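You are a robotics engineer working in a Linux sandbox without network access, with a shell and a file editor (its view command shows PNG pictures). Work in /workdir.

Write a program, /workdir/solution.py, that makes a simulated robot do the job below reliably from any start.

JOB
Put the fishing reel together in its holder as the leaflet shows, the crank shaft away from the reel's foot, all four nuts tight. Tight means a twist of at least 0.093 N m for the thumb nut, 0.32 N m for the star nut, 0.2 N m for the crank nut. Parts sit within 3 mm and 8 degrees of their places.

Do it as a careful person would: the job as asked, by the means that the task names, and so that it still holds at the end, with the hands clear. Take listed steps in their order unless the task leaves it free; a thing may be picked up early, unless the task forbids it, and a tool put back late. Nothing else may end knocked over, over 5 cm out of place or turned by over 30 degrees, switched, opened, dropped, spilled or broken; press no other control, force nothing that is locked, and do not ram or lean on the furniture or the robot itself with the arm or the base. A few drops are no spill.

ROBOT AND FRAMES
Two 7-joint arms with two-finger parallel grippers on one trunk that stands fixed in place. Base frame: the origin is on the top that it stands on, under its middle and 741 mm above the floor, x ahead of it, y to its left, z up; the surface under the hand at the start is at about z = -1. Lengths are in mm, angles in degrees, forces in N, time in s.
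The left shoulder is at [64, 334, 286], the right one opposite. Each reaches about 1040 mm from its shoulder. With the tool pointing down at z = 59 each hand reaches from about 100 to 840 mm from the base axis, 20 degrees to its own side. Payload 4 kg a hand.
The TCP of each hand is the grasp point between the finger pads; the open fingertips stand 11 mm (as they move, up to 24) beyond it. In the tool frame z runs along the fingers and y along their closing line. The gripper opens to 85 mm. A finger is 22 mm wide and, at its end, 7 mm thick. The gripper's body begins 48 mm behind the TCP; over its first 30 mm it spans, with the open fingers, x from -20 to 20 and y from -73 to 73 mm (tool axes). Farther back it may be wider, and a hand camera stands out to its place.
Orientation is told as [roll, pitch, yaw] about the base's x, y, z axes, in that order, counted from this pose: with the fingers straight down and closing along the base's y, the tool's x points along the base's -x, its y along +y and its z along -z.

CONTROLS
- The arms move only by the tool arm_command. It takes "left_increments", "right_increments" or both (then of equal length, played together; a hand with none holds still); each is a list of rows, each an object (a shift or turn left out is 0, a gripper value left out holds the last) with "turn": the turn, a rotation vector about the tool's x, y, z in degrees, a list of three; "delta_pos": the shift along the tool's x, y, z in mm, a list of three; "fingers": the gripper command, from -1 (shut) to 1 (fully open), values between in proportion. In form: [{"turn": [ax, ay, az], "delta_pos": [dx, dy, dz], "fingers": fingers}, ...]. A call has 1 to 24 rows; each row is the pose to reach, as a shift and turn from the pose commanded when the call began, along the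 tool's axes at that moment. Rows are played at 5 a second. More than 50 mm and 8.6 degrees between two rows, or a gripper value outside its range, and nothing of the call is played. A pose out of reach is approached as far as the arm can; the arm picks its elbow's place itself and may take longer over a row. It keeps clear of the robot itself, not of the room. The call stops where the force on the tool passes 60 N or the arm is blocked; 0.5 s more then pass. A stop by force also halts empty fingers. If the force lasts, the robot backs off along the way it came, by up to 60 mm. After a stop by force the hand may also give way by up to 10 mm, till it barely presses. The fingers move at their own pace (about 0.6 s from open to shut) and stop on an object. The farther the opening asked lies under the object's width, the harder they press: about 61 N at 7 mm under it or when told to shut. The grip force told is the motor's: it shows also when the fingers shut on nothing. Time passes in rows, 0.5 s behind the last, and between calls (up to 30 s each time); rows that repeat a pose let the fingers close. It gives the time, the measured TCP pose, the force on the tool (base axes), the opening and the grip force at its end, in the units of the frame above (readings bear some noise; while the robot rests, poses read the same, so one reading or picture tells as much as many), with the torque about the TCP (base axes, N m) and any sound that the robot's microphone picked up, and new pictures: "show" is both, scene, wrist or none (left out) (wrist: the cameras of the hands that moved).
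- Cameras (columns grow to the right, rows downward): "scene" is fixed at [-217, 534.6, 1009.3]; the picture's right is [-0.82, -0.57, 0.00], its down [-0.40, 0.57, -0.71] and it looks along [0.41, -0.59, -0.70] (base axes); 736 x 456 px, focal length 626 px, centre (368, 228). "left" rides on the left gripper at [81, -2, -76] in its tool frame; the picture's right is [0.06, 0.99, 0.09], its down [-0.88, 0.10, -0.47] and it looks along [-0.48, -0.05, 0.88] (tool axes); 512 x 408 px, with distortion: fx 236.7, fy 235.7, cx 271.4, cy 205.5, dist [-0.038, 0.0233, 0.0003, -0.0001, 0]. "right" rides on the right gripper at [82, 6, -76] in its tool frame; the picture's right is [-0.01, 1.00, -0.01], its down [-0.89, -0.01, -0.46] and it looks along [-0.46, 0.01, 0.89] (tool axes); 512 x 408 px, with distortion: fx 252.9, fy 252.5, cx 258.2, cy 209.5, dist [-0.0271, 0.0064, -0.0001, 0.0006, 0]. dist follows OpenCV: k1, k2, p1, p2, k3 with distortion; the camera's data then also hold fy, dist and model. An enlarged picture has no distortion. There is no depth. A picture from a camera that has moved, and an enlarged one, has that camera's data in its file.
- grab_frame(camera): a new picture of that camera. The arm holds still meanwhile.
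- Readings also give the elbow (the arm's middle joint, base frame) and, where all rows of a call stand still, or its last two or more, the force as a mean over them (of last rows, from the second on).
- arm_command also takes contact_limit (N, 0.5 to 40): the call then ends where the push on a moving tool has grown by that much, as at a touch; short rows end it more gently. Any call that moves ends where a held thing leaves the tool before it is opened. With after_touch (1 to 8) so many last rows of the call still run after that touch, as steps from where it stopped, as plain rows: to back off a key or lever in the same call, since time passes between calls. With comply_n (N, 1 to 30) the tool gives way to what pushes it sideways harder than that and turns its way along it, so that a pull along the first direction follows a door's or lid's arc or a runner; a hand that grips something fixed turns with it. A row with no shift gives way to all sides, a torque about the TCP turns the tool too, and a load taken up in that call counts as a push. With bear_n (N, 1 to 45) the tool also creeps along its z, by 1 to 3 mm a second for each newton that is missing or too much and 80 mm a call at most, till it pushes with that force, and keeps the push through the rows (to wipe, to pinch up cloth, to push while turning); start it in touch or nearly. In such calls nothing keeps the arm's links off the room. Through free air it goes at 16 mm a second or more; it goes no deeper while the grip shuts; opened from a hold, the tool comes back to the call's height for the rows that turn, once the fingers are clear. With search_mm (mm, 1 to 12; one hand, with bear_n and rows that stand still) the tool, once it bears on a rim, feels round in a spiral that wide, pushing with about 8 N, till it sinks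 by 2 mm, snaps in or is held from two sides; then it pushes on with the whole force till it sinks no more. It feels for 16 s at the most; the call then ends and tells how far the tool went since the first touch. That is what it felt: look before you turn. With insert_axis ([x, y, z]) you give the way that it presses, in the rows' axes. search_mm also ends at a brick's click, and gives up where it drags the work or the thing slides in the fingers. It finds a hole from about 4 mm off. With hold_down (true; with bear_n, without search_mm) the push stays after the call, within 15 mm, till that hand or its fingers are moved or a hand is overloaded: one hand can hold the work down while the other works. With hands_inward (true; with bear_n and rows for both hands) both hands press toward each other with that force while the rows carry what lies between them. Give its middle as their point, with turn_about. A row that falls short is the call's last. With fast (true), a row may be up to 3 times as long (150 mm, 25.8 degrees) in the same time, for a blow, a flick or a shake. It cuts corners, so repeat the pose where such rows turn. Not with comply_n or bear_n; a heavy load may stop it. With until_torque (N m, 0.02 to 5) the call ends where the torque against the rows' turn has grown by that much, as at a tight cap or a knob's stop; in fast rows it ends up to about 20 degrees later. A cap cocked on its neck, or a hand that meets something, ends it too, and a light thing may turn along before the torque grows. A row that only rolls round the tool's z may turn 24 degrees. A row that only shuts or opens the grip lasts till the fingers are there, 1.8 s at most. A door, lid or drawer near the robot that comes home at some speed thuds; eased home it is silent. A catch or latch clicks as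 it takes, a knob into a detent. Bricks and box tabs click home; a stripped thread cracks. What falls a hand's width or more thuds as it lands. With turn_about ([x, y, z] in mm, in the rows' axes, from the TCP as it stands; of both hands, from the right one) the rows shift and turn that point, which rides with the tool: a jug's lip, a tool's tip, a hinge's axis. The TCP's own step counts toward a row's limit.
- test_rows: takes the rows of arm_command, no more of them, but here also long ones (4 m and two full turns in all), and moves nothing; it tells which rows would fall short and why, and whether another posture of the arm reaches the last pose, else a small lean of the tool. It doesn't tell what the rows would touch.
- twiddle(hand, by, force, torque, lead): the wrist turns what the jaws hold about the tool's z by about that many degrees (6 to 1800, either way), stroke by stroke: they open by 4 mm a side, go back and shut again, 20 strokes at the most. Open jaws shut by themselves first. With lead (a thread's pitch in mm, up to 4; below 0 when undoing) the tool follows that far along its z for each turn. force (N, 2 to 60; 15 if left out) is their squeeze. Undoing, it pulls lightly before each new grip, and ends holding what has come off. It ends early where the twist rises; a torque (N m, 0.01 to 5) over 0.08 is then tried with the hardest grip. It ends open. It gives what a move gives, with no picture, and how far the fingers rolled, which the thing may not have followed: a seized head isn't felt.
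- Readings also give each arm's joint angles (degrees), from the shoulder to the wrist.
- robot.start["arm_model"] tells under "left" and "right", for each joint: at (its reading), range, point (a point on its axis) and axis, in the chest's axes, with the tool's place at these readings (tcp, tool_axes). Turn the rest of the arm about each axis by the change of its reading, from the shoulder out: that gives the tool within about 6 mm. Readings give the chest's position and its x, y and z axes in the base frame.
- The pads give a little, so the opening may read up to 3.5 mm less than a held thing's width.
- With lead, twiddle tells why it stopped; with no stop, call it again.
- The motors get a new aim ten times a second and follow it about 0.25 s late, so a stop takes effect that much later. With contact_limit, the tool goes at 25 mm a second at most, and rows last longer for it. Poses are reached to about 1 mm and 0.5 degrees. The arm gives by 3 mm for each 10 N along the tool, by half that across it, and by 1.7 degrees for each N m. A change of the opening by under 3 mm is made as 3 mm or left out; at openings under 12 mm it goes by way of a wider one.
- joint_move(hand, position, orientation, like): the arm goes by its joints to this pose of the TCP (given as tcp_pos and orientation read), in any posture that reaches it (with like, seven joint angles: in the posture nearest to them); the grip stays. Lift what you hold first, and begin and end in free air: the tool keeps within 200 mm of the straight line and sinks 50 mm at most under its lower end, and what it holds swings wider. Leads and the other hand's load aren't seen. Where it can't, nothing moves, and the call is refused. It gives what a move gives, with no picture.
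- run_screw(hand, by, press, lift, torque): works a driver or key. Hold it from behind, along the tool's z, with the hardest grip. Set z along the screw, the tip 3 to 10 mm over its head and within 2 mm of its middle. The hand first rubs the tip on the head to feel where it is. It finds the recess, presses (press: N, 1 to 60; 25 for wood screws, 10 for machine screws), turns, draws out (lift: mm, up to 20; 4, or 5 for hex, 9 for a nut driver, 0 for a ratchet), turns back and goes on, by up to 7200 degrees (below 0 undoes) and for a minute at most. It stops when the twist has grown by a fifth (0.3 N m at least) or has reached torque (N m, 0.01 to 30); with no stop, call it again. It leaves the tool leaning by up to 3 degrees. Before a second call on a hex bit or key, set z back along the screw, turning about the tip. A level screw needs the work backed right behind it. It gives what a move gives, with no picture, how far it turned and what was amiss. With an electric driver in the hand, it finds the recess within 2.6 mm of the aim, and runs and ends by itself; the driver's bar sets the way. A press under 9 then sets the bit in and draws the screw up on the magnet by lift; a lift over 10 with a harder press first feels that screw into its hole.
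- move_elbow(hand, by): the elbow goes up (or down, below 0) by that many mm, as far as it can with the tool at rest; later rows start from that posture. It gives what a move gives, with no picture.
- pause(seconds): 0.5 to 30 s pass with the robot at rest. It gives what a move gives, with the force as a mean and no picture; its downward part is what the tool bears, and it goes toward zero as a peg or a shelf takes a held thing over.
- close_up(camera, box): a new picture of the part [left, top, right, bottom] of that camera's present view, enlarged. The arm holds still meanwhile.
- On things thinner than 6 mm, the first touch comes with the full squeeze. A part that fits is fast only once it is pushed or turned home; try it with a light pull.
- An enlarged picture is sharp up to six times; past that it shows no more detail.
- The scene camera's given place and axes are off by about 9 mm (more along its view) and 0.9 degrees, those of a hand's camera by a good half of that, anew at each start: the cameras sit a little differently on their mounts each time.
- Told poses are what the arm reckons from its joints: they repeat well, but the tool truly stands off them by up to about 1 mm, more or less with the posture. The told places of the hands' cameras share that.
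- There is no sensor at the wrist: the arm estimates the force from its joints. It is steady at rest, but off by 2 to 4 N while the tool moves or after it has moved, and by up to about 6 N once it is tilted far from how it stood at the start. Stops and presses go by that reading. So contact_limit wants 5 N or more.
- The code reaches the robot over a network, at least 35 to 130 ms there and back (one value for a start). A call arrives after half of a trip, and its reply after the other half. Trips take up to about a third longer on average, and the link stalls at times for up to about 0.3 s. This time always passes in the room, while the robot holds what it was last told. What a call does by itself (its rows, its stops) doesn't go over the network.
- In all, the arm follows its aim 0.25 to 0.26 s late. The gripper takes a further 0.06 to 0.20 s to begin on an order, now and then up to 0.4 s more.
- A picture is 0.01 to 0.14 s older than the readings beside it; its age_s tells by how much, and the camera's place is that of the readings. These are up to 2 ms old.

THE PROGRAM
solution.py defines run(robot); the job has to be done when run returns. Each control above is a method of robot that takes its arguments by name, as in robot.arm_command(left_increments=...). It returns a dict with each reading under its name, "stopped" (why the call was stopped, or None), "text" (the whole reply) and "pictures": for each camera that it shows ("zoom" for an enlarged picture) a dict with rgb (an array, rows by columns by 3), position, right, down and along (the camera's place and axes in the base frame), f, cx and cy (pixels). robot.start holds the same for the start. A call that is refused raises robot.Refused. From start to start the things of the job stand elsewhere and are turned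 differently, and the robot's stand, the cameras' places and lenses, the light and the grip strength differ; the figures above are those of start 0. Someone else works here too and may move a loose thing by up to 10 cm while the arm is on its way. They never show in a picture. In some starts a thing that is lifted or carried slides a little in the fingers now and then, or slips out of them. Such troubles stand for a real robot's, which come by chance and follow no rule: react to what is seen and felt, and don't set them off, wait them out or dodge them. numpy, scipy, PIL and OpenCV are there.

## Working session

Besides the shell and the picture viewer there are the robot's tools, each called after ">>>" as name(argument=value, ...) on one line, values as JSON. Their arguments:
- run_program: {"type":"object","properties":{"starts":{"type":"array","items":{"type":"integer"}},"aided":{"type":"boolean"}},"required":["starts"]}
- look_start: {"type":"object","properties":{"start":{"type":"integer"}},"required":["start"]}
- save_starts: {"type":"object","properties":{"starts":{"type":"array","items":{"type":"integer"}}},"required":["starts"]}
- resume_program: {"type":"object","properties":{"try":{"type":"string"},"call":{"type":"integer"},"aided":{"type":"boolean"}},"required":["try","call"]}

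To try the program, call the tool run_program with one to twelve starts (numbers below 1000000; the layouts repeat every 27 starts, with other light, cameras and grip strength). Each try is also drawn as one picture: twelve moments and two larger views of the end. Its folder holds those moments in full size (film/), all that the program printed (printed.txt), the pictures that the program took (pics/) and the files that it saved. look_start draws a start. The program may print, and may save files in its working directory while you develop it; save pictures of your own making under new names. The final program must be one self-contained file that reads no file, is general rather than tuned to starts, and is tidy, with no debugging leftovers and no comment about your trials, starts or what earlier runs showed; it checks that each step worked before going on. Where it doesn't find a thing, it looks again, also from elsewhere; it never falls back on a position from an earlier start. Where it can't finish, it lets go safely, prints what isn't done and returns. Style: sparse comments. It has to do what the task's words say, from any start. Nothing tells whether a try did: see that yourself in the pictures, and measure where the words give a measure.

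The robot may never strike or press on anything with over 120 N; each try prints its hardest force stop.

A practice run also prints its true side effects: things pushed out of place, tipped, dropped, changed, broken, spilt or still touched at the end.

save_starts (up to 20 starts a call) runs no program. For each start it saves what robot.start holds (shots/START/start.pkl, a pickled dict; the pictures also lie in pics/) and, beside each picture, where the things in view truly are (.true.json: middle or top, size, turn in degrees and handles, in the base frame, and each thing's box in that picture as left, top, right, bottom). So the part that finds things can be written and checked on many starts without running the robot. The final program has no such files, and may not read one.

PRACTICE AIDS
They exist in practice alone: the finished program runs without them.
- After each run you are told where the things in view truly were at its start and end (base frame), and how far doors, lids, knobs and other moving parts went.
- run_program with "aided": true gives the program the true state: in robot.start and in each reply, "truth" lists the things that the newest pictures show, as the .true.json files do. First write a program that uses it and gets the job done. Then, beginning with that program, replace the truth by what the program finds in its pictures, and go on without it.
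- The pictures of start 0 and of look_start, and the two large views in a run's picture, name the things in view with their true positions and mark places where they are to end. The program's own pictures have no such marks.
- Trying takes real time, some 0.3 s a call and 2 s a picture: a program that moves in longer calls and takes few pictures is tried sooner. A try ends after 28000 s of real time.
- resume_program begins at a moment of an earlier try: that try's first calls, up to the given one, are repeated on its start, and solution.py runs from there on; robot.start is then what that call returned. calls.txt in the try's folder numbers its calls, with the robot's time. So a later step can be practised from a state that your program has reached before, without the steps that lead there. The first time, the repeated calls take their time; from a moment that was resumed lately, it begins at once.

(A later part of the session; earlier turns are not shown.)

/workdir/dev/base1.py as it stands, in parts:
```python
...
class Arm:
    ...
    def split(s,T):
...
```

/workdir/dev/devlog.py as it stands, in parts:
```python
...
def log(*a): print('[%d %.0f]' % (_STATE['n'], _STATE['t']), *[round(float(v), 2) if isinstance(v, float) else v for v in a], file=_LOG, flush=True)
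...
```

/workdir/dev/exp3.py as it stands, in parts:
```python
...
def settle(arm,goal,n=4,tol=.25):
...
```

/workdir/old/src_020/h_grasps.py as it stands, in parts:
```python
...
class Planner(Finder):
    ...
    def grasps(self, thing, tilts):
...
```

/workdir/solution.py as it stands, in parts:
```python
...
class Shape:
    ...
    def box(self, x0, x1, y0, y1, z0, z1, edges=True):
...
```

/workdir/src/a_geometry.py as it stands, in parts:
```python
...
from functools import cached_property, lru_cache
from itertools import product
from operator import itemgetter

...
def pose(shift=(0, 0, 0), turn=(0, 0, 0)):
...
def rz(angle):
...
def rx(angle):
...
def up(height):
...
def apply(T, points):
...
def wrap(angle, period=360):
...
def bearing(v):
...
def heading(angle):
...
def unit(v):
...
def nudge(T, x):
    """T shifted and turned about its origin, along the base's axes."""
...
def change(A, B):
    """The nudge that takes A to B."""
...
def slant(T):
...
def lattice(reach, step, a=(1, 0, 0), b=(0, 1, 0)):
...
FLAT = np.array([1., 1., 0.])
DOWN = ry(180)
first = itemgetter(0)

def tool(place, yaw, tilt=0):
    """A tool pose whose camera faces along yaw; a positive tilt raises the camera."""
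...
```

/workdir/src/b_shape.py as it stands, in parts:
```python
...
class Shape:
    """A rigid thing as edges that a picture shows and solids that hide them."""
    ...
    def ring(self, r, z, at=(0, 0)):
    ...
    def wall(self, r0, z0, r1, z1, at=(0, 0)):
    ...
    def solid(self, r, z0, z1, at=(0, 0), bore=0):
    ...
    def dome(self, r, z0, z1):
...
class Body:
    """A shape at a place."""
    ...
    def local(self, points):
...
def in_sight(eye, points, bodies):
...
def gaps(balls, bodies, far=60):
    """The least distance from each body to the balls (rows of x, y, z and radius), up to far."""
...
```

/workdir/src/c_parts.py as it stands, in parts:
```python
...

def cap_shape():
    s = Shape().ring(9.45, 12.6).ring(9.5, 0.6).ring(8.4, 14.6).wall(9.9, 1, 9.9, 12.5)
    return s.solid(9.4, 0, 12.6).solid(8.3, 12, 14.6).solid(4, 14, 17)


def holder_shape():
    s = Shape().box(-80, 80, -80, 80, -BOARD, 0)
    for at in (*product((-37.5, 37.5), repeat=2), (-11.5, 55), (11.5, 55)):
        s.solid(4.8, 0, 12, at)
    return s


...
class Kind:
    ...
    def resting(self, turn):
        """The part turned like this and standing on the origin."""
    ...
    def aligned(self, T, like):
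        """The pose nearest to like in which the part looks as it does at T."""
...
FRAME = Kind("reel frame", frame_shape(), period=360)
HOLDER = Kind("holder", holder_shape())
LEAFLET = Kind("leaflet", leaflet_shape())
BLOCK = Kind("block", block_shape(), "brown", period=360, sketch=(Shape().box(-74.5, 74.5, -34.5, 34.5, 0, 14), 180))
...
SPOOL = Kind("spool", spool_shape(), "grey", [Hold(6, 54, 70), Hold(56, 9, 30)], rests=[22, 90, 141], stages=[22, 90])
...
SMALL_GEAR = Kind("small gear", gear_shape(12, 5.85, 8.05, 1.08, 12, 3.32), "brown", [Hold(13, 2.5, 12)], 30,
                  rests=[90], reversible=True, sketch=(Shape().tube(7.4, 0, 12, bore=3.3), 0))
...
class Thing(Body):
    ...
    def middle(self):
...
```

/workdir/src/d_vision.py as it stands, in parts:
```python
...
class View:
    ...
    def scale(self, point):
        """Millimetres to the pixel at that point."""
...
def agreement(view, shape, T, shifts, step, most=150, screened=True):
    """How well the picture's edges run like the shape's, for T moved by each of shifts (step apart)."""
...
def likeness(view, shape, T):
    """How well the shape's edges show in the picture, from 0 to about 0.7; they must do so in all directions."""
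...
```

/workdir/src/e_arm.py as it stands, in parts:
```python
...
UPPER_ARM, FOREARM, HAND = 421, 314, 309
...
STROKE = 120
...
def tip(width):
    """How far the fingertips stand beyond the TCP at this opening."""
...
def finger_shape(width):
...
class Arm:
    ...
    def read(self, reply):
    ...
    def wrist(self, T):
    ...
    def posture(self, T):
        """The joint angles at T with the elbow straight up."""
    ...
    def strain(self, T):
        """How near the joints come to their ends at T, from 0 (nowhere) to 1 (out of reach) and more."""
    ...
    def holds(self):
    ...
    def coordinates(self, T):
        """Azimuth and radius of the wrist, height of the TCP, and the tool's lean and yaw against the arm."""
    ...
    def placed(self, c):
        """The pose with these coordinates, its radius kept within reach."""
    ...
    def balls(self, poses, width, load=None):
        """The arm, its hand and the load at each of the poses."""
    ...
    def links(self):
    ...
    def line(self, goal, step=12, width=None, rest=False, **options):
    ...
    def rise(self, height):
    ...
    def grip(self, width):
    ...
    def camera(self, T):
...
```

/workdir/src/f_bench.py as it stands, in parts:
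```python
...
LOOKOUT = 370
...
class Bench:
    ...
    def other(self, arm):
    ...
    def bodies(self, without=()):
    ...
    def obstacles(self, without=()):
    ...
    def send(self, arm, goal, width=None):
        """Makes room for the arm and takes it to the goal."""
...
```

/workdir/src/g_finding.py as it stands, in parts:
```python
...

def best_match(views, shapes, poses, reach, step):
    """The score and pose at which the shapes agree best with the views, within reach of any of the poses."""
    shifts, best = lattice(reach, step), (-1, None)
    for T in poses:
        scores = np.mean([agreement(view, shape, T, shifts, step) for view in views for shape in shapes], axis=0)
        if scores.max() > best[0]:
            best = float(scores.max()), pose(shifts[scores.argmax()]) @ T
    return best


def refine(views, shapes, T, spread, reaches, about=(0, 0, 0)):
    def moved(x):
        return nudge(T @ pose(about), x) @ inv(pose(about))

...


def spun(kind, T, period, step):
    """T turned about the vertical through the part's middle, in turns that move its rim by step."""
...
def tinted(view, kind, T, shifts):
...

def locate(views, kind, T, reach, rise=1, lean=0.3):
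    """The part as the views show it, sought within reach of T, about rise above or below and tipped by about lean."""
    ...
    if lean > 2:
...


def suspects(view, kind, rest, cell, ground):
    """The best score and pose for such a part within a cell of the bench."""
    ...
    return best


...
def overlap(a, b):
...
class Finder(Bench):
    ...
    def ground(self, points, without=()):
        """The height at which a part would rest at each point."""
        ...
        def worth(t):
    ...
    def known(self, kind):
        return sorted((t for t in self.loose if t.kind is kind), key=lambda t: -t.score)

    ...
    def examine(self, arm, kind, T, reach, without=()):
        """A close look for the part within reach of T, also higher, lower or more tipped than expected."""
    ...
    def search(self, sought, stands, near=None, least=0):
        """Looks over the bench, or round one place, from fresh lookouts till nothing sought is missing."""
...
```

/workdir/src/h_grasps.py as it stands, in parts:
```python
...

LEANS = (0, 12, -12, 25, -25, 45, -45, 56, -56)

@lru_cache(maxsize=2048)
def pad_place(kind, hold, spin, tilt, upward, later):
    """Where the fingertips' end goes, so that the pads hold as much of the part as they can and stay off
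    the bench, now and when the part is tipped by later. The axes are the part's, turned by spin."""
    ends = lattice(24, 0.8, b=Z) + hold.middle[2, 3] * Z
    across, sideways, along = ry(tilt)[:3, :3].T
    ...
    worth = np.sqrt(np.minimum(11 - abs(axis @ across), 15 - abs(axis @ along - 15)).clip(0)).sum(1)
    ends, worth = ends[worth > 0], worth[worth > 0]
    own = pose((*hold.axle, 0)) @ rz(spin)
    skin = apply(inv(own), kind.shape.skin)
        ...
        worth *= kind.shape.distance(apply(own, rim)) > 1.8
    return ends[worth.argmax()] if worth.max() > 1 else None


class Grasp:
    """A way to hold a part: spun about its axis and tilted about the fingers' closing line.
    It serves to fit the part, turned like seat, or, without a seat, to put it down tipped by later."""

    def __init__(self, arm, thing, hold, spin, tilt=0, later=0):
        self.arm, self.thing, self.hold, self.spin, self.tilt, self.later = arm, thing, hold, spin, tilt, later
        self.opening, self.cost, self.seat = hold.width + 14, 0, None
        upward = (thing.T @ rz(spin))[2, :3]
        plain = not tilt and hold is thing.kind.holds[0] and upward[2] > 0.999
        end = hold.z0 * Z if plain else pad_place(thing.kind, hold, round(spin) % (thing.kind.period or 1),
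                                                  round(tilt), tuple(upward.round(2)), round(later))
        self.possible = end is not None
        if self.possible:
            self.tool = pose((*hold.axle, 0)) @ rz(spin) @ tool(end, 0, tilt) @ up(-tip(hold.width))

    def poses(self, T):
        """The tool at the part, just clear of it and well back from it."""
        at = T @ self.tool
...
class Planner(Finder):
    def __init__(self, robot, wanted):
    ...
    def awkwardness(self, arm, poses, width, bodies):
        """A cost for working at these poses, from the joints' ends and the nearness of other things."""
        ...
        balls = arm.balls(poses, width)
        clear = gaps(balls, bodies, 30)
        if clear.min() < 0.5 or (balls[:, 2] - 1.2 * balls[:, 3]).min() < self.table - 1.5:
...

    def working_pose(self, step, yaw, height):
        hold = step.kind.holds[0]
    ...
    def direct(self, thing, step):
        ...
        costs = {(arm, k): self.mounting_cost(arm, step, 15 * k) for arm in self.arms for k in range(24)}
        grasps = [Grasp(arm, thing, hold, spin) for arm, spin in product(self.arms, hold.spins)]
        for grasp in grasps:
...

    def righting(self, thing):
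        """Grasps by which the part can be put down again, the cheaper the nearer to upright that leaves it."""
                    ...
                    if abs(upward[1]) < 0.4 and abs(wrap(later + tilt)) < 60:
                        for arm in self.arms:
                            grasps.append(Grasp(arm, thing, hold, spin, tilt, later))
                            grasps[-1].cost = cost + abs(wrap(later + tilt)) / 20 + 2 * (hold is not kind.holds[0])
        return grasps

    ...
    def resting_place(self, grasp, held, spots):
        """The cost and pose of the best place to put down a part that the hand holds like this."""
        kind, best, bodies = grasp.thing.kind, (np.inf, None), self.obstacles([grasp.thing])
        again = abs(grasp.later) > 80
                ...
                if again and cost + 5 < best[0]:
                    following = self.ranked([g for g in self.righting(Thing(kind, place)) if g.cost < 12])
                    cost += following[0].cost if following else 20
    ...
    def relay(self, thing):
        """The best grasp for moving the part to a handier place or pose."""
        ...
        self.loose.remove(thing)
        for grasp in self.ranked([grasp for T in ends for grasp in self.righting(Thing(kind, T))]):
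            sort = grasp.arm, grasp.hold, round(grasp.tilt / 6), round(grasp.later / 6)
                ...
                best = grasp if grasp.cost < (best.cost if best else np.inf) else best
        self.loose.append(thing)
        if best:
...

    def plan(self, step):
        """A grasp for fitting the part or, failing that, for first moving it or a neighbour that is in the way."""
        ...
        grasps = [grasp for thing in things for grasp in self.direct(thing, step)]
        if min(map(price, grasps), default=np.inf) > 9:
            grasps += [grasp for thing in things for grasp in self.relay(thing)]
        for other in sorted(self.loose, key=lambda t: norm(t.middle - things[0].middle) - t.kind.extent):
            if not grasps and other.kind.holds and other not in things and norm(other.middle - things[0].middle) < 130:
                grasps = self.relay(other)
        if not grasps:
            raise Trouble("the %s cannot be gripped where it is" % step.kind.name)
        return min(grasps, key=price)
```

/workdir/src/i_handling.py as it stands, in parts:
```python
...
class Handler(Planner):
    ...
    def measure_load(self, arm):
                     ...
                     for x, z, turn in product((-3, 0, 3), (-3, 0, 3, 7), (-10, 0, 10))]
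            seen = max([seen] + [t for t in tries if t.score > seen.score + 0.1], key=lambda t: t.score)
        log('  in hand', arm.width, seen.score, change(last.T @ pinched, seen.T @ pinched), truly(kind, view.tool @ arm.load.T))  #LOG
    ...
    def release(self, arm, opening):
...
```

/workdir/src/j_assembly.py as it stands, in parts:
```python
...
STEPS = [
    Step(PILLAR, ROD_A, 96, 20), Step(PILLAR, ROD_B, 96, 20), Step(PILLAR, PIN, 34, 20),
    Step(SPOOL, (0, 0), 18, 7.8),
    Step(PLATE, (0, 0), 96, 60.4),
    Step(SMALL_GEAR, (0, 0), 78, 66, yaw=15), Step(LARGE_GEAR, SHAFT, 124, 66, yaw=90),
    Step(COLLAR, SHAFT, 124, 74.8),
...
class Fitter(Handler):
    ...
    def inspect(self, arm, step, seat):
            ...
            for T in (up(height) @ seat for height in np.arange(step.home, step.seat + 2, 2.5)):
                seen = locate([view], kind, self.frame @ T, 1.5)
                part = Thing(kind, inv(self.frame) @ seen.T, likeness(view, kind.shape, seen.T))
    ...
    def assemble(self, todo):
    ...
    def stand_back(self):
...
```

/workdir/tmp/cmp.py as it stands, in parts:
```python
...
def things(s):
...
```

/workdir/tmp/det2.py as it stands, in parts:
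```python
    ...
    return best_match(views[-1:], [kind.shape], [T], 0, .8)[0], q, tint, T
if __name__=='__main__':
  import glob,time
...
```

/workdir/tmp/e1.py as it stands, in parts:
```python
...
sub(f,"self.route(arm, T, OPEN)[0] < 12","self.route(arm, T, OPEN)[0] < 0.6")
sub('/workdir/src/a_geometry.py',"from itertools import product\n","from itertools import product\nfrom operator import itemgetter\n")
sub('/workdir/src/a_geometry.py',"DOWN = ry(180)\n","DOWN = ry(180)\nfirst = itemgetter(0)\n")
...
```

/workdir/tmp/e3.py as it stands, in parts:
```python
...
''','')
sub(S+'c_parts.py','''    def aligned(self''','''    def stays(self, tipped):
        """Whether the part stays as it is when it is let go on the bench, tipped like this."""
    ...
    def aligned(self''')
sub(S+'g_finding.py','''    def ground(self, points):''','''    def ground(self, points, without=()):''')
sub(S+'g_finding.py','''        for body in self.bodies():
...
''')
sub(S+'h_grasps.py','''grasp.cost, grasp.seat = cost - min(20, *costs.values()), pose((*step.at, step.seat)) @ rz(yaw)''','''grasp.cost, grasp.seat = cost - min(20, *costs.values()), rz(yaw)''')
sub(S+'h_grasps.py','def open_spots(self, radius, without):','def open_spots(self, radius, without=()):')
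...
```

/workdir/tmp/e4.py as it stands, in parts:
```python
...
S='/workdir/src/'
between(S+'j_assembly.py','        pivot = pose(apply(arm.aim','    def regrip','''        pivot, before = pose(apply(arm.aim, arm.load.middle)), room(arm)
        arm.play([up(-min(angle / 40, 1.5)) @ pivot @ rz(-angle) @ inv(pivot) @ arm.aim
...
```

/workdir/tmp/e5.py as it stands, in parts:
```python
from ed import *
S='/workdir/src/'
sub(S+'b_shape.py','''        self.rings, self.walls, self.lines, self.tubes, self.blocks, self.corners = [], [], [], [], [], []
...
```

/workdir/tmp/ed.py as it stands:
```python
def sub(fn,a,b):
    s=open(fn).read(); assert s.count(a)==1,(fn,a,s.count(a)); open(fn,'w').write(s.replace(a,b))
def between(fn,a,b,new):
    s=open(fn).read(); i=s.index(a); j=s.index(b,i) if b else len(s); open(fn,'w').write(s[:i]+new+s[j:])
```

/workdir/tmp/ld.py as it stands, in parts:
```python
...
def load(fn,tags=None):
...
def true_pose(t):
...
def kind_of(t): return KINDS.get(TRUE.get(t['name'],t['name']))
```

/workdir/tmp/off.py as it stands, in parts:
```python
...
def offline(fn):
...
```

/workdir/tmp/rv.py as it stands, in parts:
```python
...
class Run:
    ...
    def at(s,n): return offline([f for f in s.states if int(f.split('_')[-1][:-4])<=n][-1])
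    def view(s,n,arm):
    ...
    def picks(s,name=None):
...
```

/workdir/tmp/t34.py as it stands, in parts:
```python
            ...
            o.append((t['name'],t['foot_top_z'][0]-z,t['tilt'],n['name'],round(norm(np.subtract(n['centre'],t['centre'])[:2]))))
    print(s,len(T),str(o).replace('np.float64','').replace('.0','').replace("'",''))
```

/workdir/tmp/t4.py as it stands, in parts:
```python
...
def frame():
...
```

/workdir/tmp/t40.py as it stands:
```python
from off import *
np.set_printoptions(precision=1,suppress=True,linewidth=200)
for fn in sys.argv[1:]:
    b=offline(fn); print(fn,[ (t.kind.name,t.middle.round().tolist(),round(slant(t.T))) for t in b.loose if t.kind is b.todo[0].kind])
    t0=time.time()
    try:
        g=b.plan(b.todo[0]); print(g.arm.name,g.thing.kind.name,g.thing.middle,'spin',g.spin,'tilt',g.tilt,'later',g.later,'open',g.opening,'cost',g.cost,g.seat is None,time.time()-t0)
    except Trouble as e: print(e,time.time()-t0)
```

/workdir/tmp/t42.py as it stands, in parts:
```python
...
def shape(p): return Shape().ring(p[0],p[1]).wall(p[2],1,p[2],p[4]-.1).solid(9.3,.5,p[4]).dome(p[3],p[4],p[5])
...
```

```bash
cd /workdir/tmp && cat > e6.py <<'EOF'
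from ed import *
S='/workdir/src/'
between(S+'c_parts.py','def cap_shape():','def holder_shape','''def cap_shape():
    return Shape().ring(9.85, 0.5).wall(9.85, 1, 9.85, 12.6).solid(9.4, 0, 12.7).dome(9.55, 12.7, 18.1)


''')
between(S+'g_finding.py','def best_match(','def refine(','''def matches(views, shapes, poses, reach, step):
    """The scores and poses, best first, at which the shapes agree with the views within reach of any of the poses."""
    shifts = lattice(reach, step)
    scores = np.array([np.mean([agreement(view, shape, T, shifts, step) for view in views for shape in shapes], axis=0)
                       for T in poses])
    while scores.max() > -1:
        i, j = np.unravel_index(scores.argmax(), scores.shape)
        yield float(scores[i, j]), pose(shifts[j]) @ poses[i]
        scores[:, norm(shifts - shifts[j], axis=1) < 2.5 * step] = -1


def best_match(views, shapes, poses, reach, step):
    return next(matches(views, shapes, poses, reach, step))


''')
between(S+'g_finding.py','def locate(','def suspects(','''def settle(view, kind, T, rise, lean):
    """The part as the view shows it, given roughly where it is."""
    step = max(kind.step / 3.5, 2 * view.scale(T[:3, 3]), kind.extent / 40)
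    if kind.sketch is not kind.shape:
        count = round(np.radians(kind.period) * kind.radius / step)
        _, T = best_match([view], [kind.shape], [T @ rz(kind.period * k / count) for k in range(count)], 3, step)
    T = refine([view], [kind.shape], T, (3, 3, rise, lean, lean, 5), (1.5 * kind.step, 1.5 * step, 0.7), kind.middle)
    coloured = tinted(view, kind, T, np.zeros((1, 3)))[0]
    return Thing(kind, T, likeness(view, kind.shape, T) * (1 if coloured else 0.7))


def locate(view, kind, T, reach, rise=1, lean=0.3):
    """The part as the view shows it, sought within reach of T, about rise above or below and tipped by about lean."""
    toward = unit(view.eye - T[:3, 3])
    poses = [pose(d * toward) @ P for P in spun(kind, T, kind.sketch_period, 2 * kind.step)
             for d in ((-8, 0, 8, 16) if rise > 4 else (0,))]
    if lean > 2:
        _, level = best_match([view], [kind.sketch], poses, reach, kind.step)
        poses = [nudge(level @ pose(kind.middle), np.r_[0, 0, 0, angle * heading(way)]) @ pose(-kind.middle)
                 for angle in (12, 25, 38) for way in range(0, 360, 30)]
        poses = [pose((apply(level - P, kind.shape.skin))[:, 2].max() * toward) @ P for P in poses]
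    peaks = list(islice(matches([view], [kind.sketch], poses, reach, kind.step), 3))
    thing = max((settle(view, kind, P, rise, lean) for score, P in peaks if score > peaks[0][0] - 0.1), key=scoring)
    thing.T = kind.aligned(thing.T, T)
    return thing


''')
sub(S+'a_geometry.py','from itertools import product\nfrom operator import itemgetter','from itertools import islice, product\nfrom operator import attrgetter, itemgetter')
sub(S+'a_geometry.py','first = itemgetter(0)','first, scoring = itemgetter(0), attrgetter("score")')
import re
for f in('g_finding.py','j_assembly.py','i_handling.py'):
    s=open(S+f).read(); s=s.replace('locate([view]','locate(view').replace('key=lambda t: t.score)','key=scoring)').replace('key=lambda t: -t.score)','key=scoring, reverse=True)'); open(S+f,'w').write(s)
EOF
python3 e6.py; cat > t43.py <<'EOF'
from rv import *
rng=np.random.default_rng(0); res={}
for d in sys.argv[1:]:
    r=Run(d)
    for p in r.picks():
        if 'over' not in p or p['slant']>3: continue
        k=p['kind']; v=p['hover']; b=r.at(v.n)
        others=[t for t in b.bodies() if not(isinstance(t,Thing) and t.kind is k and norm(t.middle-p['middle'])<15)]
        v.screens=[Body(finger_shape(max(p['opening'],45)),v.tool)]+others
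        b.look=lambda *a: v
        T=pose(p['middle']-k.middle+rng.normal(size=3)*[2,2,.3]); t0=time.time()
        t,_=b.examine(None,k,T,14)
        e=t.middle-p['middle']; res.setdefault(k.name,[]).append((t.score,norm(e),slant(t.T),time.time()-t0))
        if norm(e)>2.5 or t.score<.4 or slant(t.T)>3: print(d,v.n,k.name,round(t.score,2),e,round(slant(t.T)),'tilt',p['tilt'])
for k,v in res.items(): v=np.array(v); print(k,len(v),'score min/mean',v[:,0].min().round(2),v[:,0].mean().round(2),'err',v[:,1].mean().round(2),'t',v[:,3].max().round(2))
EOF
python3 t43.py 022_start{1,3,4,5,7,14}
```

```text
pillar 22 score min/mean 0.57 0.67 err 0.93 t 0.02
spool 5 score min/mean 0.62 0.65 err 1.05 t 0.04
bridge plate 7 score min/mean 0.64 0.73 err 1.05 t 0.37
small gear 5 score min/mean 0.49 0.61 err 0.79 t 0.06
large gear 5 score min/mean 0.57 0.64 err 0.76 t 0.04
drag collar 7 score min/mean 0.51 0.55 err 0.65 t 0.05
gear cover 7 score min/mean 0.63 0.65 err 0.7 t 0.44
thumb nut 15 score min/mean 0.45 0.56 err 0.81 t 0.05
star nut 9 score min/mean 0.44 0.59 err 0.95 t 0.11
crank 6 score min/mean 0.53 0.57 err 0.74 t 0.21
crank nut 7 score min/mean 0.42 0.5 err 1.29 t 0.06
```

```bash
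cd /workdir/tmp && cat > t44.py <<'EOF'
from rv import *
r=Run('022_start7')
for fn in (r.states[0],r.states[-1]):
    b=offline(fn); g=b.known(SMALL_GEAR)[0]; bodies=b.obstacles([g]); print(fn,g.middle,[a.shoulder for a in b.arms])
    res=[]
    for arm in b.arms:
      for yaw in range(0,360,10):
        for tilt in (0,6,-6,12,-12,18,-18,25,-25,35,-35,45,-45,56,-56):
            for roll in (0,6,-6,12,-12):
                at=tool(g.T[:3,3]+(4+11*abs(np.sin(np.radians(tilt))))*Z,yaw,tilt)@rx(roll)@up(-tip(13))
                poses=[at,at@up(-20),at@up(-80)]
                st=max(map(arm.strain,poses))
                if st>.97: continue
                c=gaps(arm.balls(poses,20),bodies,30); i=c.argmin()
                res.append((round(c.min(),1),arm.name,yaw,tilt,roll,round(st,2),getattr(getattr(bodies[i],'kind',None),'name',i)))
    res.sort(key=lambda x:-x[0])
    for roll in(0,6,12): print([x for x in res if abs(x[4])==roll][:4])
EOF
python3 t44.py | sed 's/np.float64//g; s/np.int64//g'
```

```text
/workdir/runs/022_start7/state_257.pkl [ 146.9  -319.4    -3.51] [array([ 60. , 330.2, 285.9]), array([  60. , -329.8,  285.9])]
[((-6.2), 'left', 180, -12, 0, (0.8), 'holder'), ((-6.2), 'left', 180, -18, 0, (0.84), 'holder'), ((-6.6), 'left', 180, -25, 0, (0.89), 'holder'), ((-6.8), 'left', 170, -18, 0, (0.92), 'holder')]
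[((-5.6), 'left', 180, -12, 6, (0.97), 'holder'), ((-6.4), 'left', 180, -18, -6, (0.67), 'holder'), ((-7.3), 'left', 190, -12, 6, (0.91), 'holder'), ((-7.4), 'left', 170, -12, -6, (0.69), 'holder')]
[((-7.0), 'left', 180, -18, -12, (0.5), 'holder'), ((-7.2), 'left', 170, -12, -12, (0.53), 'holder'), ((-7.5), 'left', 170, -18, -12, (0.6), 'holder'), ((-7.8), 'left', 170, -25, -12, (0.7), 'holder')]
/workdir/runs/022_start7/state_753.pkl [ 146.9  -319.4    -3.51] [array([ 60. , 330.2, 285.9]), array([  60. , -329.8,  285.9])]
[((-6.2), 'left', 180, -12, 0, (0.8), 'holder'), ((-6.2), 'left', 180, -18, 0, (0.84), 'holder'), ((-6.9), 'left', 170, -12, 0, (0.85), 'holder'), ((-7.4), 'left', 170, -18, 0, (0.92), 'bridge plate')]
[((-5.6), 'left', 180, -12, 6, (0.97), 'holder'), ((-7.3), 'left', 190, -12, 6, (0.91), 'holder'), ((-7.4), 'left', 170, -12, -6, (0.69), 'holder'), ((-8.2), 'left', 190, -12, -6, (0.56), 'holder')]
[((-7.2), 'left', 170, -12, -12, (0.53), 'holder'), ((-8.0), 'left', 180, -12, -12, (0.47), 'reel frame'), ((-8.5), 'left', 160, 0, -12, (0.5), 'holder'), ((-8.9), 'right', 150, -35, 12, (0.97), 'holder')]
```

```bash
cd /workdir/tmp && cat > e7.py <<'EOF'
from ed import *
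S='/workdir/src/'; H=S+'h_grasps.py'
sub(H,'LEANS = (0, 12, -12, 25, -25, 45, -45, 56, -56)','LEANS = (0, 12, -12, 22, -22, 33, -33, 45, -45, 56, -56)')
between(H,'def pad_place(','    ends = lattice','''def pad_place(kind, hold, spin, tilt, upward, later, aside):
    """Where the fingertips' end goes, so that the pads hold as much of the part as they can (or, with aside,
    hold it near one of their edges) and stay off the bench, now and when the part is tipped by later.
    The axes are the part's, turned by spin."""
''')
sub(H,'''    ends, worth = ends[worth > 0], worth[worth > 0]
''','''    ends, worth = ends[worth > 6], worth[worth > 6]
''')
sub(H,'''    return ends[worth.argmax()] if worth.max() > 1 else None''','''    bias = np.exp(aside * ends @ np.cross(sideways, upward) / 9)
    return ends[np.argmax(worth * bias)] if worth.max() > 1 else None''')
sub(H,'def __init__(self, arm, thing, hold, spin, tilt=0, later=0):','def __init__(self, arm, thing, hold, spin, tilt=0, later=0, aside=0):')
sub(H,'plain = not tilt and hold','plain = not tilt and not aside and hold')
sub(H,'tuple(upward.round(2)), round(later))','tuple(upward.round(2)), round(later), aside)')
sub(H,'''                        for arm in self.arms:
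                            grasps.append(Grasp(arm, thing, hold, spin, tilt, later))
                            grasps[-1].cost = cost + abs(wrap(later + tilt)) / 20 + 2 * (hold is not kind.holds[0])
''','''                        cost += abs(wrap(later + tilt)) / 20 + 2 * (hold is not kind.holds[0])
                        for arm, aside in product(self.arms, asides):
                            grasps.append(Grasp(arm, thing, hold, spin, tilt, later, aside))
                            grasps[-1].cost = cost + 2 * abs(aside)
''')
sub(H,'def righting(self, thing):','def righting(self, thing, asides=(0,)):')
sub(H,'for grasp in self.righting(Thing(kind, T))])','for grasp in self.righting(Thing(kind, T), (0, 1, -1))])')
EOF
python3 e7.py; python3 t40.py ../runs/022_start7/state_{529,753}.pkl
cat > tw.py <<'EOF'
"""kinematic mock of whole runs from the truth files"""
from off import *
import json,glob,re
import i_handling,j_assembly,e_arm
np.set_printoptions(precision=1,suppress=True,linewidth=200)
EV=[]
builtins.log=lambda *a: EV.append(' '.join(str(round(float(v),1) if isinstance(v,float) else v) for v in a))
builtins.truly=lambda *a:''; builtins.checkpoint=lambda *a:None
i_handling.likeness=lambda *a:.6
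i_handling.print=j_assembly.print=lambda *a:None
def truth(n):
    out=[]
    for f in sorted(glob.glob('/workdir/shots/%d/pics/*.true.json'%n)):
        t=json.load(open(f)); t=t['things'] if isinstance(t,dict) else t
        for x in t:
            if 'centre' in x and not any(x['name']==y['name'] and x['centre']==y['centre'] for y in out): out.append(x)
    return out
def put(a,T):
    a.T=a.aim=T; a.joints=a.posture(T); w=a.wrist(T); l=np.radians(a.joints[1]); a.elbow=a.shoulder+UPPER_ARM*(np.sin(l)*unit(w*FLAT)+np.cos(l)*Z); a.stopped=None; a.force=0*Z
def play(a,poses,width=None,step=48,**o):
    if width is not None: a.width=width or a.bench.current.hold.width
    if poses: put(a,poses[-1])
    return True
Arm.play=play; Arm.reach=lambda a,T,j: put(a,T) or True
class Mock(Fitter):
    def look(s,*a): return 1
    def examine(s,arm,kind,T,*a): return Thing(kind,T,.6),1
    def pinpoint(s,t,v): return t.T
    def measure_load(s,a): pass
    def measure_reel(s,a): pass
    def recheck(s,*a): return True
    def pick(s,g,v): s.current=g; Fitter.pick(s,g,v)
    def find(s,kind,near=None):
        if near is not None and len(s.known(kind))<s.wanted.count(kind): s.loose.append(Thing(kind,pose((*near[:2],s.table))@kind.resting(rx(22*(kind is SPOOL))),.6))
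        return s.known(kind)
    def insert(s,arm,step,seat):
        s.send(arm,s.frame@up(s.reel_top+14)@seat@inv(arm.load.T)); put(arm,s.frame@up(step.seat)@seat@inv(arm.load.T))
        if step.twist:
            c=arm.coordinates(arm.aim); P=[arm.placed([*c[:6],y]) for y in range(-STROKE,STROKE+11,10)]
            g=gaps(arm.balls(P,step.opening),s.obstacles(s.reel)+s.other(arm).links()).min()
            if g<10 or arm.strain(P[12])>.9: log('SCREW gap',g,arm.strain(P[12]),c[6])
    def secure(s,arm,step,seat):
        s.release(arm,step.opening); arm.rise(max(s.reel_top,step.seat+step.kind.height)+16+tip(arm.width)-(inv(s.frame)@arm.aim)[2,3]); arm.grip(60)
        return Thing(step.kind,up(step.home)@seat),True
def world(n):
    b=offline('/workdir/runs/022_start7/state_257.pkl'); b.__class__=Mock; b.loose=[]; b.cartons=[]; b.holder=b.leaflet=None; tr=truth(n)
    for t in tr:
        k=kind_of(t); T=true_pose(t)
        if t['name']=='reel frame': b.frame=T; b.table=T[2,3]-16
    for t in tr:
        k=kind_of(t); T=true_pose(t)
        if 'holder' in t['name']: b.holder=Thing(HOLDER,pose((*t['centre'][:2],b.table+16))@rz(t['yaw']))
        elif k is LEAFLET: b.leaflet=Thing(k,T)
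        elif 'carton' in t['name']: x,y,_=np.array(t['size'])/2; b.cartons.append(Body(Shape().box(-x,x,-y,y,0,305),pose((*t['centre'][:2],b.table))@rz(t['yaw']))) if not t['tilt'] else 0
        elif k and k is not FRAME:
            if t['tilt']>15: T=pose((*t['centre'][:2],b.table))@rz(t['yaw'])@k.resting(rx(t['tilt']))
            elif abs(T[2,3]-b.table)<2: T[2,3]=b.table
            b.loose.append(Thing(k,T,.6))
    b.holder=b.holder or Thing(HOLDER,b.frame)
    b.leaflet=b.leaflet or Thing(LEAFLET,b.frame@pose((0,330,-16)))
    if b.leaflet.local(b.frame[:3,3])[1]>0: b.leaflet.T=b.leaflet.T@rz(180)
    for a in b.arms: a.bench=b; put(a,a.placed([a.side*40,300,370,0,0,0,0]))
    b.todo=list(STEPS); b.wanted=[BLOCK]+[t.kind for t in STEPS]
    return b
def free_place(b,kind,rng,near,rest=0,without=()):
    for _ in range(300):
        p=near*FLAT+rng.uniform(0,1)**.5*100*heading(rng.uniform(0,360)); p[2]=b.ground(p[None],without)[0]
        t=Thing(kind,pose(p)@rz(rng.uniform(0,360))@kind.resting(rx(rest)),.6)
        pts=np.vstack([apply(t.T,t.shape.skin),t.middle])+.3*Z
        if gaps(np.c_[pts,np.zeros(len(pts))],b.obstacles(without)).min()>0 and not any(overlap(t,o) for o in b.loose if o not in without): return t
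if __name__=='__main__':
    for n in map(int,sys.argv[1:]):
        rng=np.random.default_rng(n); t0=time.time(); EV.clear()
        if not any(t['name']=='reel frame' for t in truth(n)): print(n,'no frame'); continue
        b=world(n); lack=[]
        for k in set(b.wanted):
            while k is not BLOCK and len(b.known(k))<b.wanted.count(k):
                t=free_place(b,k,rng,b.frame[:3,3]+200*heading(rng.uniform(0,360)))
                if t: b.loose.append(t); lack.append(k.name)
        try: b.assemble(b.todo); b.stand_back(); res='ok'
        except Trouble as e: res='FAIL '+str(e)
        print(n,res,round(time.time()-t0),'s; made up',lack,'relays',[re.sub(r' *plan (.)\w+ ([a-z ]+) \[.*tilt (\S+) later (\S+).*cost (\S+) relay',r'\1 \2 t\3 l\4 c\5',e) for e in EV if 'relay' in e],[e.strip()[:40] for e in EV if re.search('TROUBLE|SCREW|tight',e)][:4],flush=True)
EOF
python3 tw.py $(seq 0 13) > o1.txt 2>&1 & python3 tw.py $(seq 14 26) > o2.txt 2>&1; wait; cat o1.txt o2.txt | cut -c1-330
```

```text
../runs/022_start7/state_529.pkl [('small gear', [147.0, -319.0, -4.0], 0)]
right crank nut [ 139.1 -426.6   -0.6] spin 90 tilt -32.97751220598715 later 0 open 34 cost 13.573821143509583 True 4.263536691665649
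../runs/022_start7/state_753.pkl [('small gear', [147.0, -319.0, -4.0], 0)]
the small gear cannot be gripped where it is 2.3413689136505127
0 ok 25 s; made up [] relays ['l gear cover t12.0 l0 c11.7'] ['tight route left 0.7 [-79.3 699.8  67.  ', 'tight route left 0.3 [-78.7 628.4  46.9 ']
1 ok 20 s; made up [] relays ['l bridge plate t-12.0 l0 c10.6', 'r star nut t-12.0 l0 c10.5'] []
2 ok 13 s; made up [] relays ['l bridge plate t-12.0 l0 c11.9'] []
3 ok 5 s; made up ['bridge plate'] relays [] []
4 no frame
5 no frame
6 ok 21 s; made up [] relays ['r gear cover t-12.0 l0 c11.3', 'r thumb nut t-12.0 l0 c11.0'] []
7 no frame
8 ok 8 s; made up [] relays ['l large gear t-12.0 l0 c9.6'] []
9 ok 9 s; made up [] relays [] []
10 no frame
11 ok 15 s; made up [] relays ['l thumb nut t0.0 l0 c9.3', 'r star nut t22.0 l0 c12.0', 'r crank t-12.0 l0 c11.6'] []
12 ok 16 s; made up [] relays ['l bridge plate t-12.0 l0 c10.4', 'r thumb nut t-22.0 l0 c12.6'] []
13 ok 10 s; made up ['crank nut'] relays ['l drag collar t-22.0 l0 c10.6'] []
14 no frame
15 no frame
16 no frame
17 ok 9 s; made up [] relays [] []
18 ok 13 s; made up ['large gear'] relays ['r large gear t12.0 l0 c10.8', 'r thumb nut t12.0 l0 c10.3'] []
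19 no frame
20 ok 6 s; made up ['drag collar'] relays [] []
21 ok 7 s; made up [] relays ['l thumb nut t-12.0 l0 c10.2'] []
22 no frame
23 no frame
24 ok 23 s; made up [] relays ['r spool t-22.0 l0 c13.0', 'l bridge plate t-22.0 l0 c11.3'] []
25 ok 7 s; made up [] relays [] []
26 no frame
```

```bash
cd /workdir/tmp && cat > t44.py <<'EOF'
from rv import *
r=Run('022_start7')
for fn in (r.states[0],r.states[-1]):
    b=offline(fn); g=b.known(SMALL_GEAR)[0]; bodies=b.obstacles([g]); print(fn,g.middle,b.holder.local(g.middle),bearing(b.holder.T[:,0]))
    res=[]
    for arm in b.arms:
      for yaw in list(range(145,210,5))+list(range(-35,30,5)):
        for tilt in (0,6,-6,12,-12,18,-18,25,-25,35,-35,45,-45,56,-56):
            for roll in (0,6,-6):
              for off in (-5,-7):
                at=tool(g.T[:3,3]+(4+11*abs(np.sin(np.radians(tilt))))*Z+[off,0,0],yaw,tilt)@rx(roll)@up(-tip(13))
                poses=[at,at@up(-20),at@up(-80)] if sys.argv[1]=='axis' else [at,up(20)@at,up(80)@at]
                st=max(map(arm.strain,poses))
                if st>.97: continue
                c=gaps(arm.balls(poses,20),bodies,30); i=c.argmin()
                res.append((round(c.min(),1),arm.name,yaw,tilt,roll,off,round(st,2),getattr(getattr(bodies[i],'kind',None),'name',i)))
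    res.sort(key=lambda x:-x[0])
    for roll in(0,6): print([x for x in res if abs(x[4])==roll][:4])
EOF
(python3 t44.py axis;python3 t44.py up) | sed 's/np.float64//g; s/np.int64//g'
```

```text
/workdir/runs/022_start7/state_257.pkl [ 146.9  -319.4    -3.51] [ 65.48 -86.9   -9.93] -94.88345058495719
[((-2.0), 'left', 175, -18, 0, -7, (0.87), 'holder'), ((-2.1), 'left', 170, -18, 0, -7, (0.91), 'holder'), ((-2.1), 'left', 180, -18, 0, -7, (0.83), 'holder'), ((-2.2), 'left', 175, -18, 0, -5, (0.87), 'holder')]
[((-1.5), 'left', 175, -18, -6, -7, (0.71), 'holder'), ((-2.8), 'left', 170, -18, -6, -7, (0.75), 'holder'), ((-3.4), 'left', 185, -25, -6, -7, (0.65), 'holder'), ((-3.5), 'left', 160, -12, -6, -7, (0.75), 'holder')]
/workdir/runs/022_start7/state_753.pkl [ 146.9  -319.4    -3.51] [ 65.48 -86.9   -9.93] -94.88345058495719
[((-2.0), 'left', 175, -18, 0, -7, (0.87), 'holder'), ((-2.2), 'left', 175, -18, 0, -5, (0.87), 'holder'), ((-5.1), 'left', 175, -12, 0, -5, (0.82), (2)), ((-5.7), 'left', 170, -18, 0, -5, (0.92), 'bridge plate')]
[((-3.5), 'left', 170, -12, -6, -5, (0.69), 'holder'), ((-3.5), 'left', 180, -12, 6, -5, (0.96), 'holder'), ((-3.5), 'left', 185, -12, 6, -5, (0.93), 'holder'), ((-3.9), 'left', 180, -12, 6, -7, (0.96), (2))]
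/workdir/runs/022_start7/state_257.pkl [ 146.9  -319.4    -3.51] [ 65.48 -86.9   -9.93] -94.88345058495719
[((-2.0), 'left', 175, -18, 0, -7, (0.84), 'holder'), ((-2.1), 'left', 170, -18, 0, -7, (0.87), 'holder'), ((-2.1), 'left', 180, -18, 0, -7, (0.8), 'holder'), ((-2.2), 'left', 175, -18, 0, -5, (0.84), 'holder')]
[((-1.5), 'left', 175, -18, -6, -7, (0.7), 'holder'), ((-2.7), 'left', 180, -18, 6, -7, (0.94), 'holder'), ((-2.8), 'left', 170, -18, -6, -7, (0.74), 'holder'), ((-3.3), 'right', 170, -35, 6, -7, (0.93), 'holder')]
/workdir/runs/022_start7/state_753.pkl [ 146.9  -319.4    -3.51] [ 65.48 -86.9   -9.93] -94.88345058495719
[((-2.0), 'left', 175, -18, 0, -7, (0.84), 'holder'), ((-2.2), 'left', 175, -18, 0, -5, (0.84), 'holder'), ((-2.8), 'left', 170, -18, 0, -7, (0.87), 'bridge plate'), ((-4.3), 'left', 170, -18, 0, -5, (0.87), 'bridge plate')]
[((-2.7), 'left', 180, -18, 6, -7, (0.94), 'holder'), ((-3.5), 'left', 170, -12, -6, -5, (0.69), 'holder'), ((-3.5), 'left', 180, -12, 6, -5, (0.91), 'holder'), ((-3.5), 'left', 180, -18, 6, -5, (0.94), 'holder')]
```

View /workdir/runs/022_start7/film.png

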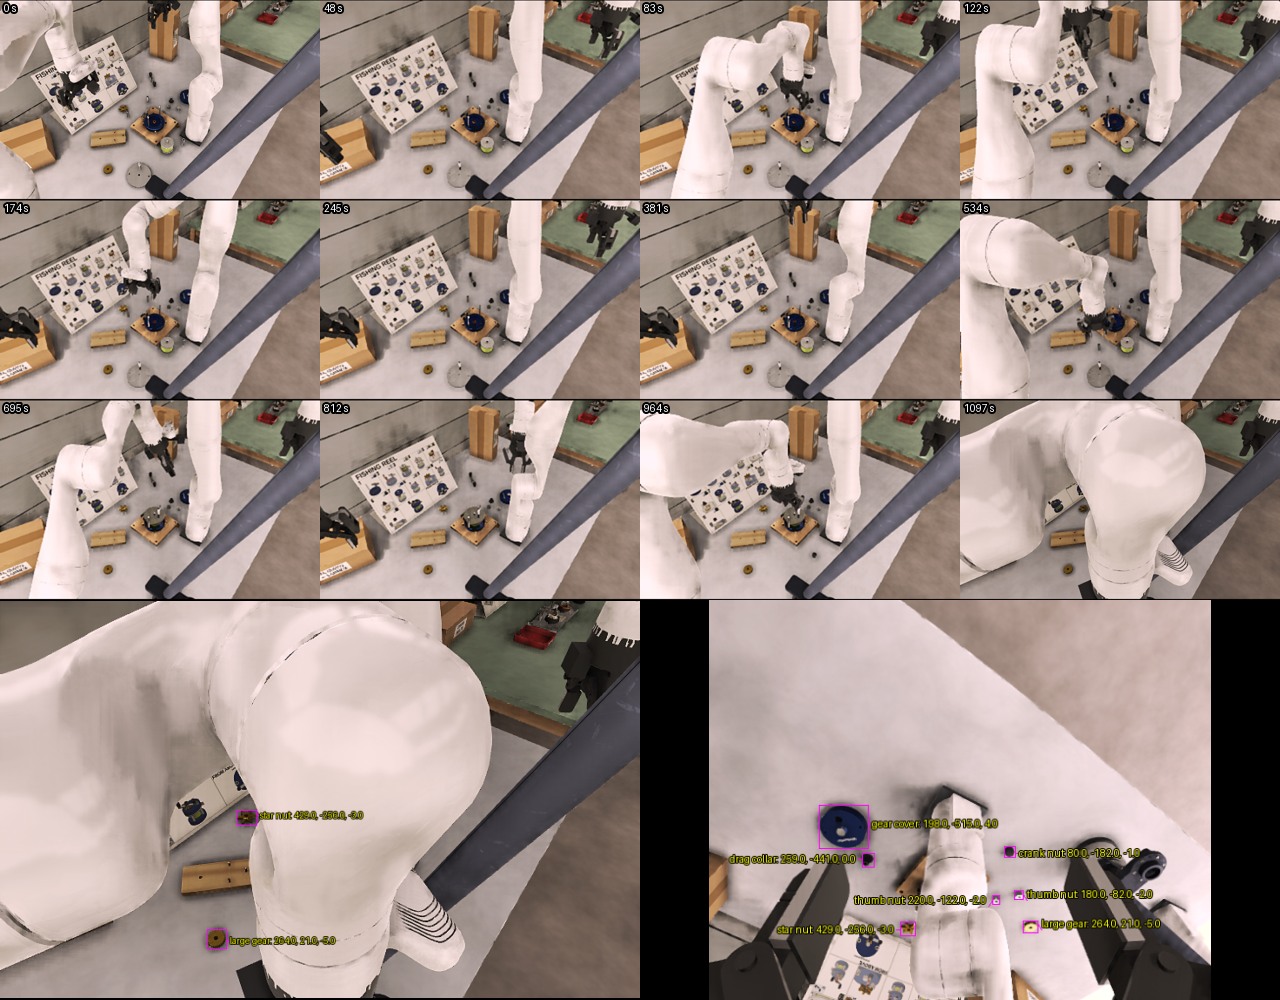

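```bash
cd /workdir/tmp && cat > e8.py <<'EOF'
from ed import *
S='/workdir/src/'; H=S+'h_grasps.py'
sub(H,'LEANS = (0, 12, -12, 22, -22, 33, -33, 45, -45, 56, -56)','LEANS = (0, 12, -12, 22, -22, 33, -33, 45, -45, 56, -56)\nBLOCKED = 100')
between(H,'class Grasp:','    def poses(self','''class Grasp:
    """A way to hold a part: spun about its axis and tilted about the fingers' closing line. It serves
    to fit the part, turned like seat, or without a seat to put it down tipped by later; toll is the cost of that."""

    def __init__(self, arm, thing, hold, spin, toll, seat=None, tilt=0, later=0, aside=0):
        self.arm, self.thing, self.hold, self.spin, self.toll, self.seat = arm, thing, hold, spin, toll, seat
        self.tilt, self.later, self.aside = tilt, later, aside
        self.opening, self.cost = hold.width + 14, np.inf
        upward = (thing.T @ rz(spin))[2, :3]
        plain = not tilt and not aside and hold is thing.kind.holds[0] and upward[2] > 0.999
        end = hold.z0 * Z if plain else pad_place(thing.kind, hold, round(spin) % (thing.kind.period or 1), round(tilt),
                                                  tuple(upward.round(2)), round(later), round(aside, 1))
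        self.possible = end is not None
        if self.possible:
            self.tool = pose((*hold.axle, 0)) @ rz(spin) @ tool(end, 0, tilt) @ up(-tip(hold.width))

''')
between(H,'        clear = gaps(balls, bodies, 30)','    def working_pose','''        if (balls[:, 2] - 1.2 * balls[:, 3]).min() < self.table - 1.5:
            return np.inf
        clear = gaps(balls, bodies, 30)
        repeats = sum(a is arm and norm(change(T, poses[0])) < 25 for a, T in self.failed)
        return 8 * np.exp(-clear[clear < 30] / 5).sum() + BLOCKED * (clear.min() < 0.3) + 2 * strain ** 4 + 4 * repeats

    def rate(self, grasp):
        if not grasp.possible:
            return np.inf
        arm, thing, narrow = grasp.arm, grasp.thing, grasp.hold.width + 7
        poses, bodies = grasp.poses(thing.T), self.obstacles([thing])
        cost = self.awkwardness(arm, poses, grasp.opening, bodies)
        if 2 < cost < 3 * BLOCKED:
            cost, grasp.opening = min((cost, grasp.opening), (1 + self.awkwardness(arm, poses, narrow, bodies), narrow))
        if cost > 2 * BLOCKED or gaps(arm.balls(poses[:2], narrow), [thing])[0] < 0:
            return np.inf
        hidden = not in_sight(arm.camera(poses[1])[:3, 3], thing.middle[None], bodies)[0]
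        parked = arm.T[2, 3] > LOOKOUT + 20
        cost += (180 - slant(poses[0])) / 20 + abs(arm.coordinates(poses[0])[6]) / 300
        return cost + grasp.toll + 2 * abs(grasp.aside) + 2 * hidden + 0.4 * parked

    def ranked(self, grasps, limit=BLOCKED):
        for grasp in grasps:
            grasp.cost = self.rate(grasp)
        return sorted((grasp for grasp in grasps if grasp.cost < limit), key=attrgetter("cost"))

    def eased(self, g):
        """The least awkward of many slight changes to a grasp."""
        spinning = 6 * (len(g.hold.spins) > 6)
        for spin, tilt, aside in np.random.default_rng(0).normal(size=(70, 3)) * [spinning, 3, 0.5]:
            varied = Grasp(g.arm, g.thing, g.hold, g.spin + spin, g.toll, None, g.tilt + tilt, g.later,
                           np.clip(g.aside + aside, -2.2, 2.2))
            g = (self.ranked([varied], g.cost) or [g])[0]
        return g

''')
between(H,'        grasps = [Grasp(arm, thing, hold, spin) for','    def righting','''        grasps, yaws = [], step.yaw + np.arange(0, 359, period)
        for arm, spin in product(self.arms, hold.spins):
            cost, yaw = min((costs[arm, round((yaw + spin) / 15) % 24], yaw) for yaw in yaws)
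            grasps.append(Grasp(arm, thing, hold, spin, cost - min(20, *costs.values()), rz(yaw)))
        return self.ranked(grasps) if slant(thing.T) < 40 else []

''')
sub(H,'''                        for arm, aside in product(self.arms, asides):
                            grasps.append(Grasp(arm, thing, hold, spin, tilt, later, aside))
                            grasps[-1].cost = cost + 2 * abs(aside)
''','''                        grasps += [Grasp(arm, thing, hold, spin, cost, None, tilt, later, aside)
                                   for arm, aside in product(self.arms, asides)]
''')
sub(H,'if g.cost < 12])','if g.toll < 12])')
sub(H,'kind, best, bodies = grasp.thing.kind, (np.inf, None), self','kind, best, bodies = grasp.thing.kind, (BLOCKED, None), self')
between(H,'        for grasp in self.ranked([grasp for T in ends','        self.loose.append(thing)','''        grasps = [grasp for T in ends for grasp in self.righting(Thing(kind, T), (0, 1, -1))]
        for grasp in self.ranked(grasps, 1.5 * BLOCKED):
            sort = grasp.arm, grasp.hold, round(grasp.tilt / 6), round(grasp.later / 6)
            if sort not in tried and len(tried) < 12 and (not best or grasp.cost + 2 < best.cost):
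                tried.add(sort)
                grasp = self.eased(grasp) if grasp.cost > grasp.toll + 7 else grasp
                if grasp.cost < BLOCKED:
                    grasp.cost += self.resting_place(grasp, inv(grasp.tool), spots)[0]
                best = grasp if grasp.cost < (best.cost if best else BLOCKED) else best
''')
between(H,'        if min(map(price, grasps), default=np.inf) > 9:','        if not grasps:\n','''        if min(map(price, grasps), default=np.inf) > 9:
            grasps += [grasp for thing in things for grasp in self.relay(thing)]
        if not grasps:
            grasps = self.clearing(things[0])
''')
sub(H,'''    def plan(self, step):''','''    def clearing(self, thing):
        """A grasp for moving the neighbour that most keeps the hand from the part."""
        others = [t for t in self.loose if t is not thing and t.kind.holds]
        self.loose = [t for t in self.loose if t not in others]
        wished = self.relay(thing)
        self.loose += others
        for grasp in wished:
            clear = gaps(grasp.arm.balls(grasp.poses(thing.T), grasp.opening), others)
            for gap, other in sorted(zip(clear, others), key=first):
                grasps = self.relay(other) if gap < 3 else []
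                if grasps:
                    return grasps
        return []

    def plan(self, step):''')
sub('tw.py','''def world(n):
''','''def world(n):
    fs=[f for f in glob.glob('/workdir/runs/0[2-9]*_start*/') if int(f.split('start')[1][:-1])%27==n and glob.glob(f+'state_*')]
    if fs:
        b=offline(min(glob.glob(sorted(fs)[-1]+'state_*'),key=lambda f:int(f.split('_')[-1][:-4]))); b.__class__=Mock
        for a in b.arms: a.bench=b; put(a,a.T)
        if len(b.todo)==14: return b
    if not any(t['name']=='reel frame' for t in truth(n)): return None
''')
sub('tw.py','''        if not any(t['name']=='reel frame' for t in truth(n)): print(n,'no frame'); continue
        b=world(n); lack=[]
''','''        b=world(n); lack=[]
        if not b: continue
''')
EOF
python3 e8.py; sed -i "s/'open',g.opening/'aside',g.aside,'open',g.opening/" t40.py; python3 t40.py ../runs/022_start7/state_{529,753}.pkl ../runs/020_start4/state_277.pkl
```

```text
../runs/022_start7/state_529.pkl [('small gear', [147.0, -319.0, -4.0], 0)]
the small gear cannot be gripped where it is 2.4191763401031494
../runs/022_start7/state_753.pkl [('small gear', [147.0, -319.0, -4.0], 0)]
the small gear cannot be gripped where it is 2.2414817810058594
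../runs/020_start4/state_277.pkl [('pillar', [420.0, -200.0, -3.0], 90)]
left pillar [ 420.3 -200.2   -3. ] spin 82.31000479071767 tilt -84.84937965178936 later 90.00036610824952 aside -0.2622052888881525 open 26 cost 31.035958107325285 True 4.623023271560669
```

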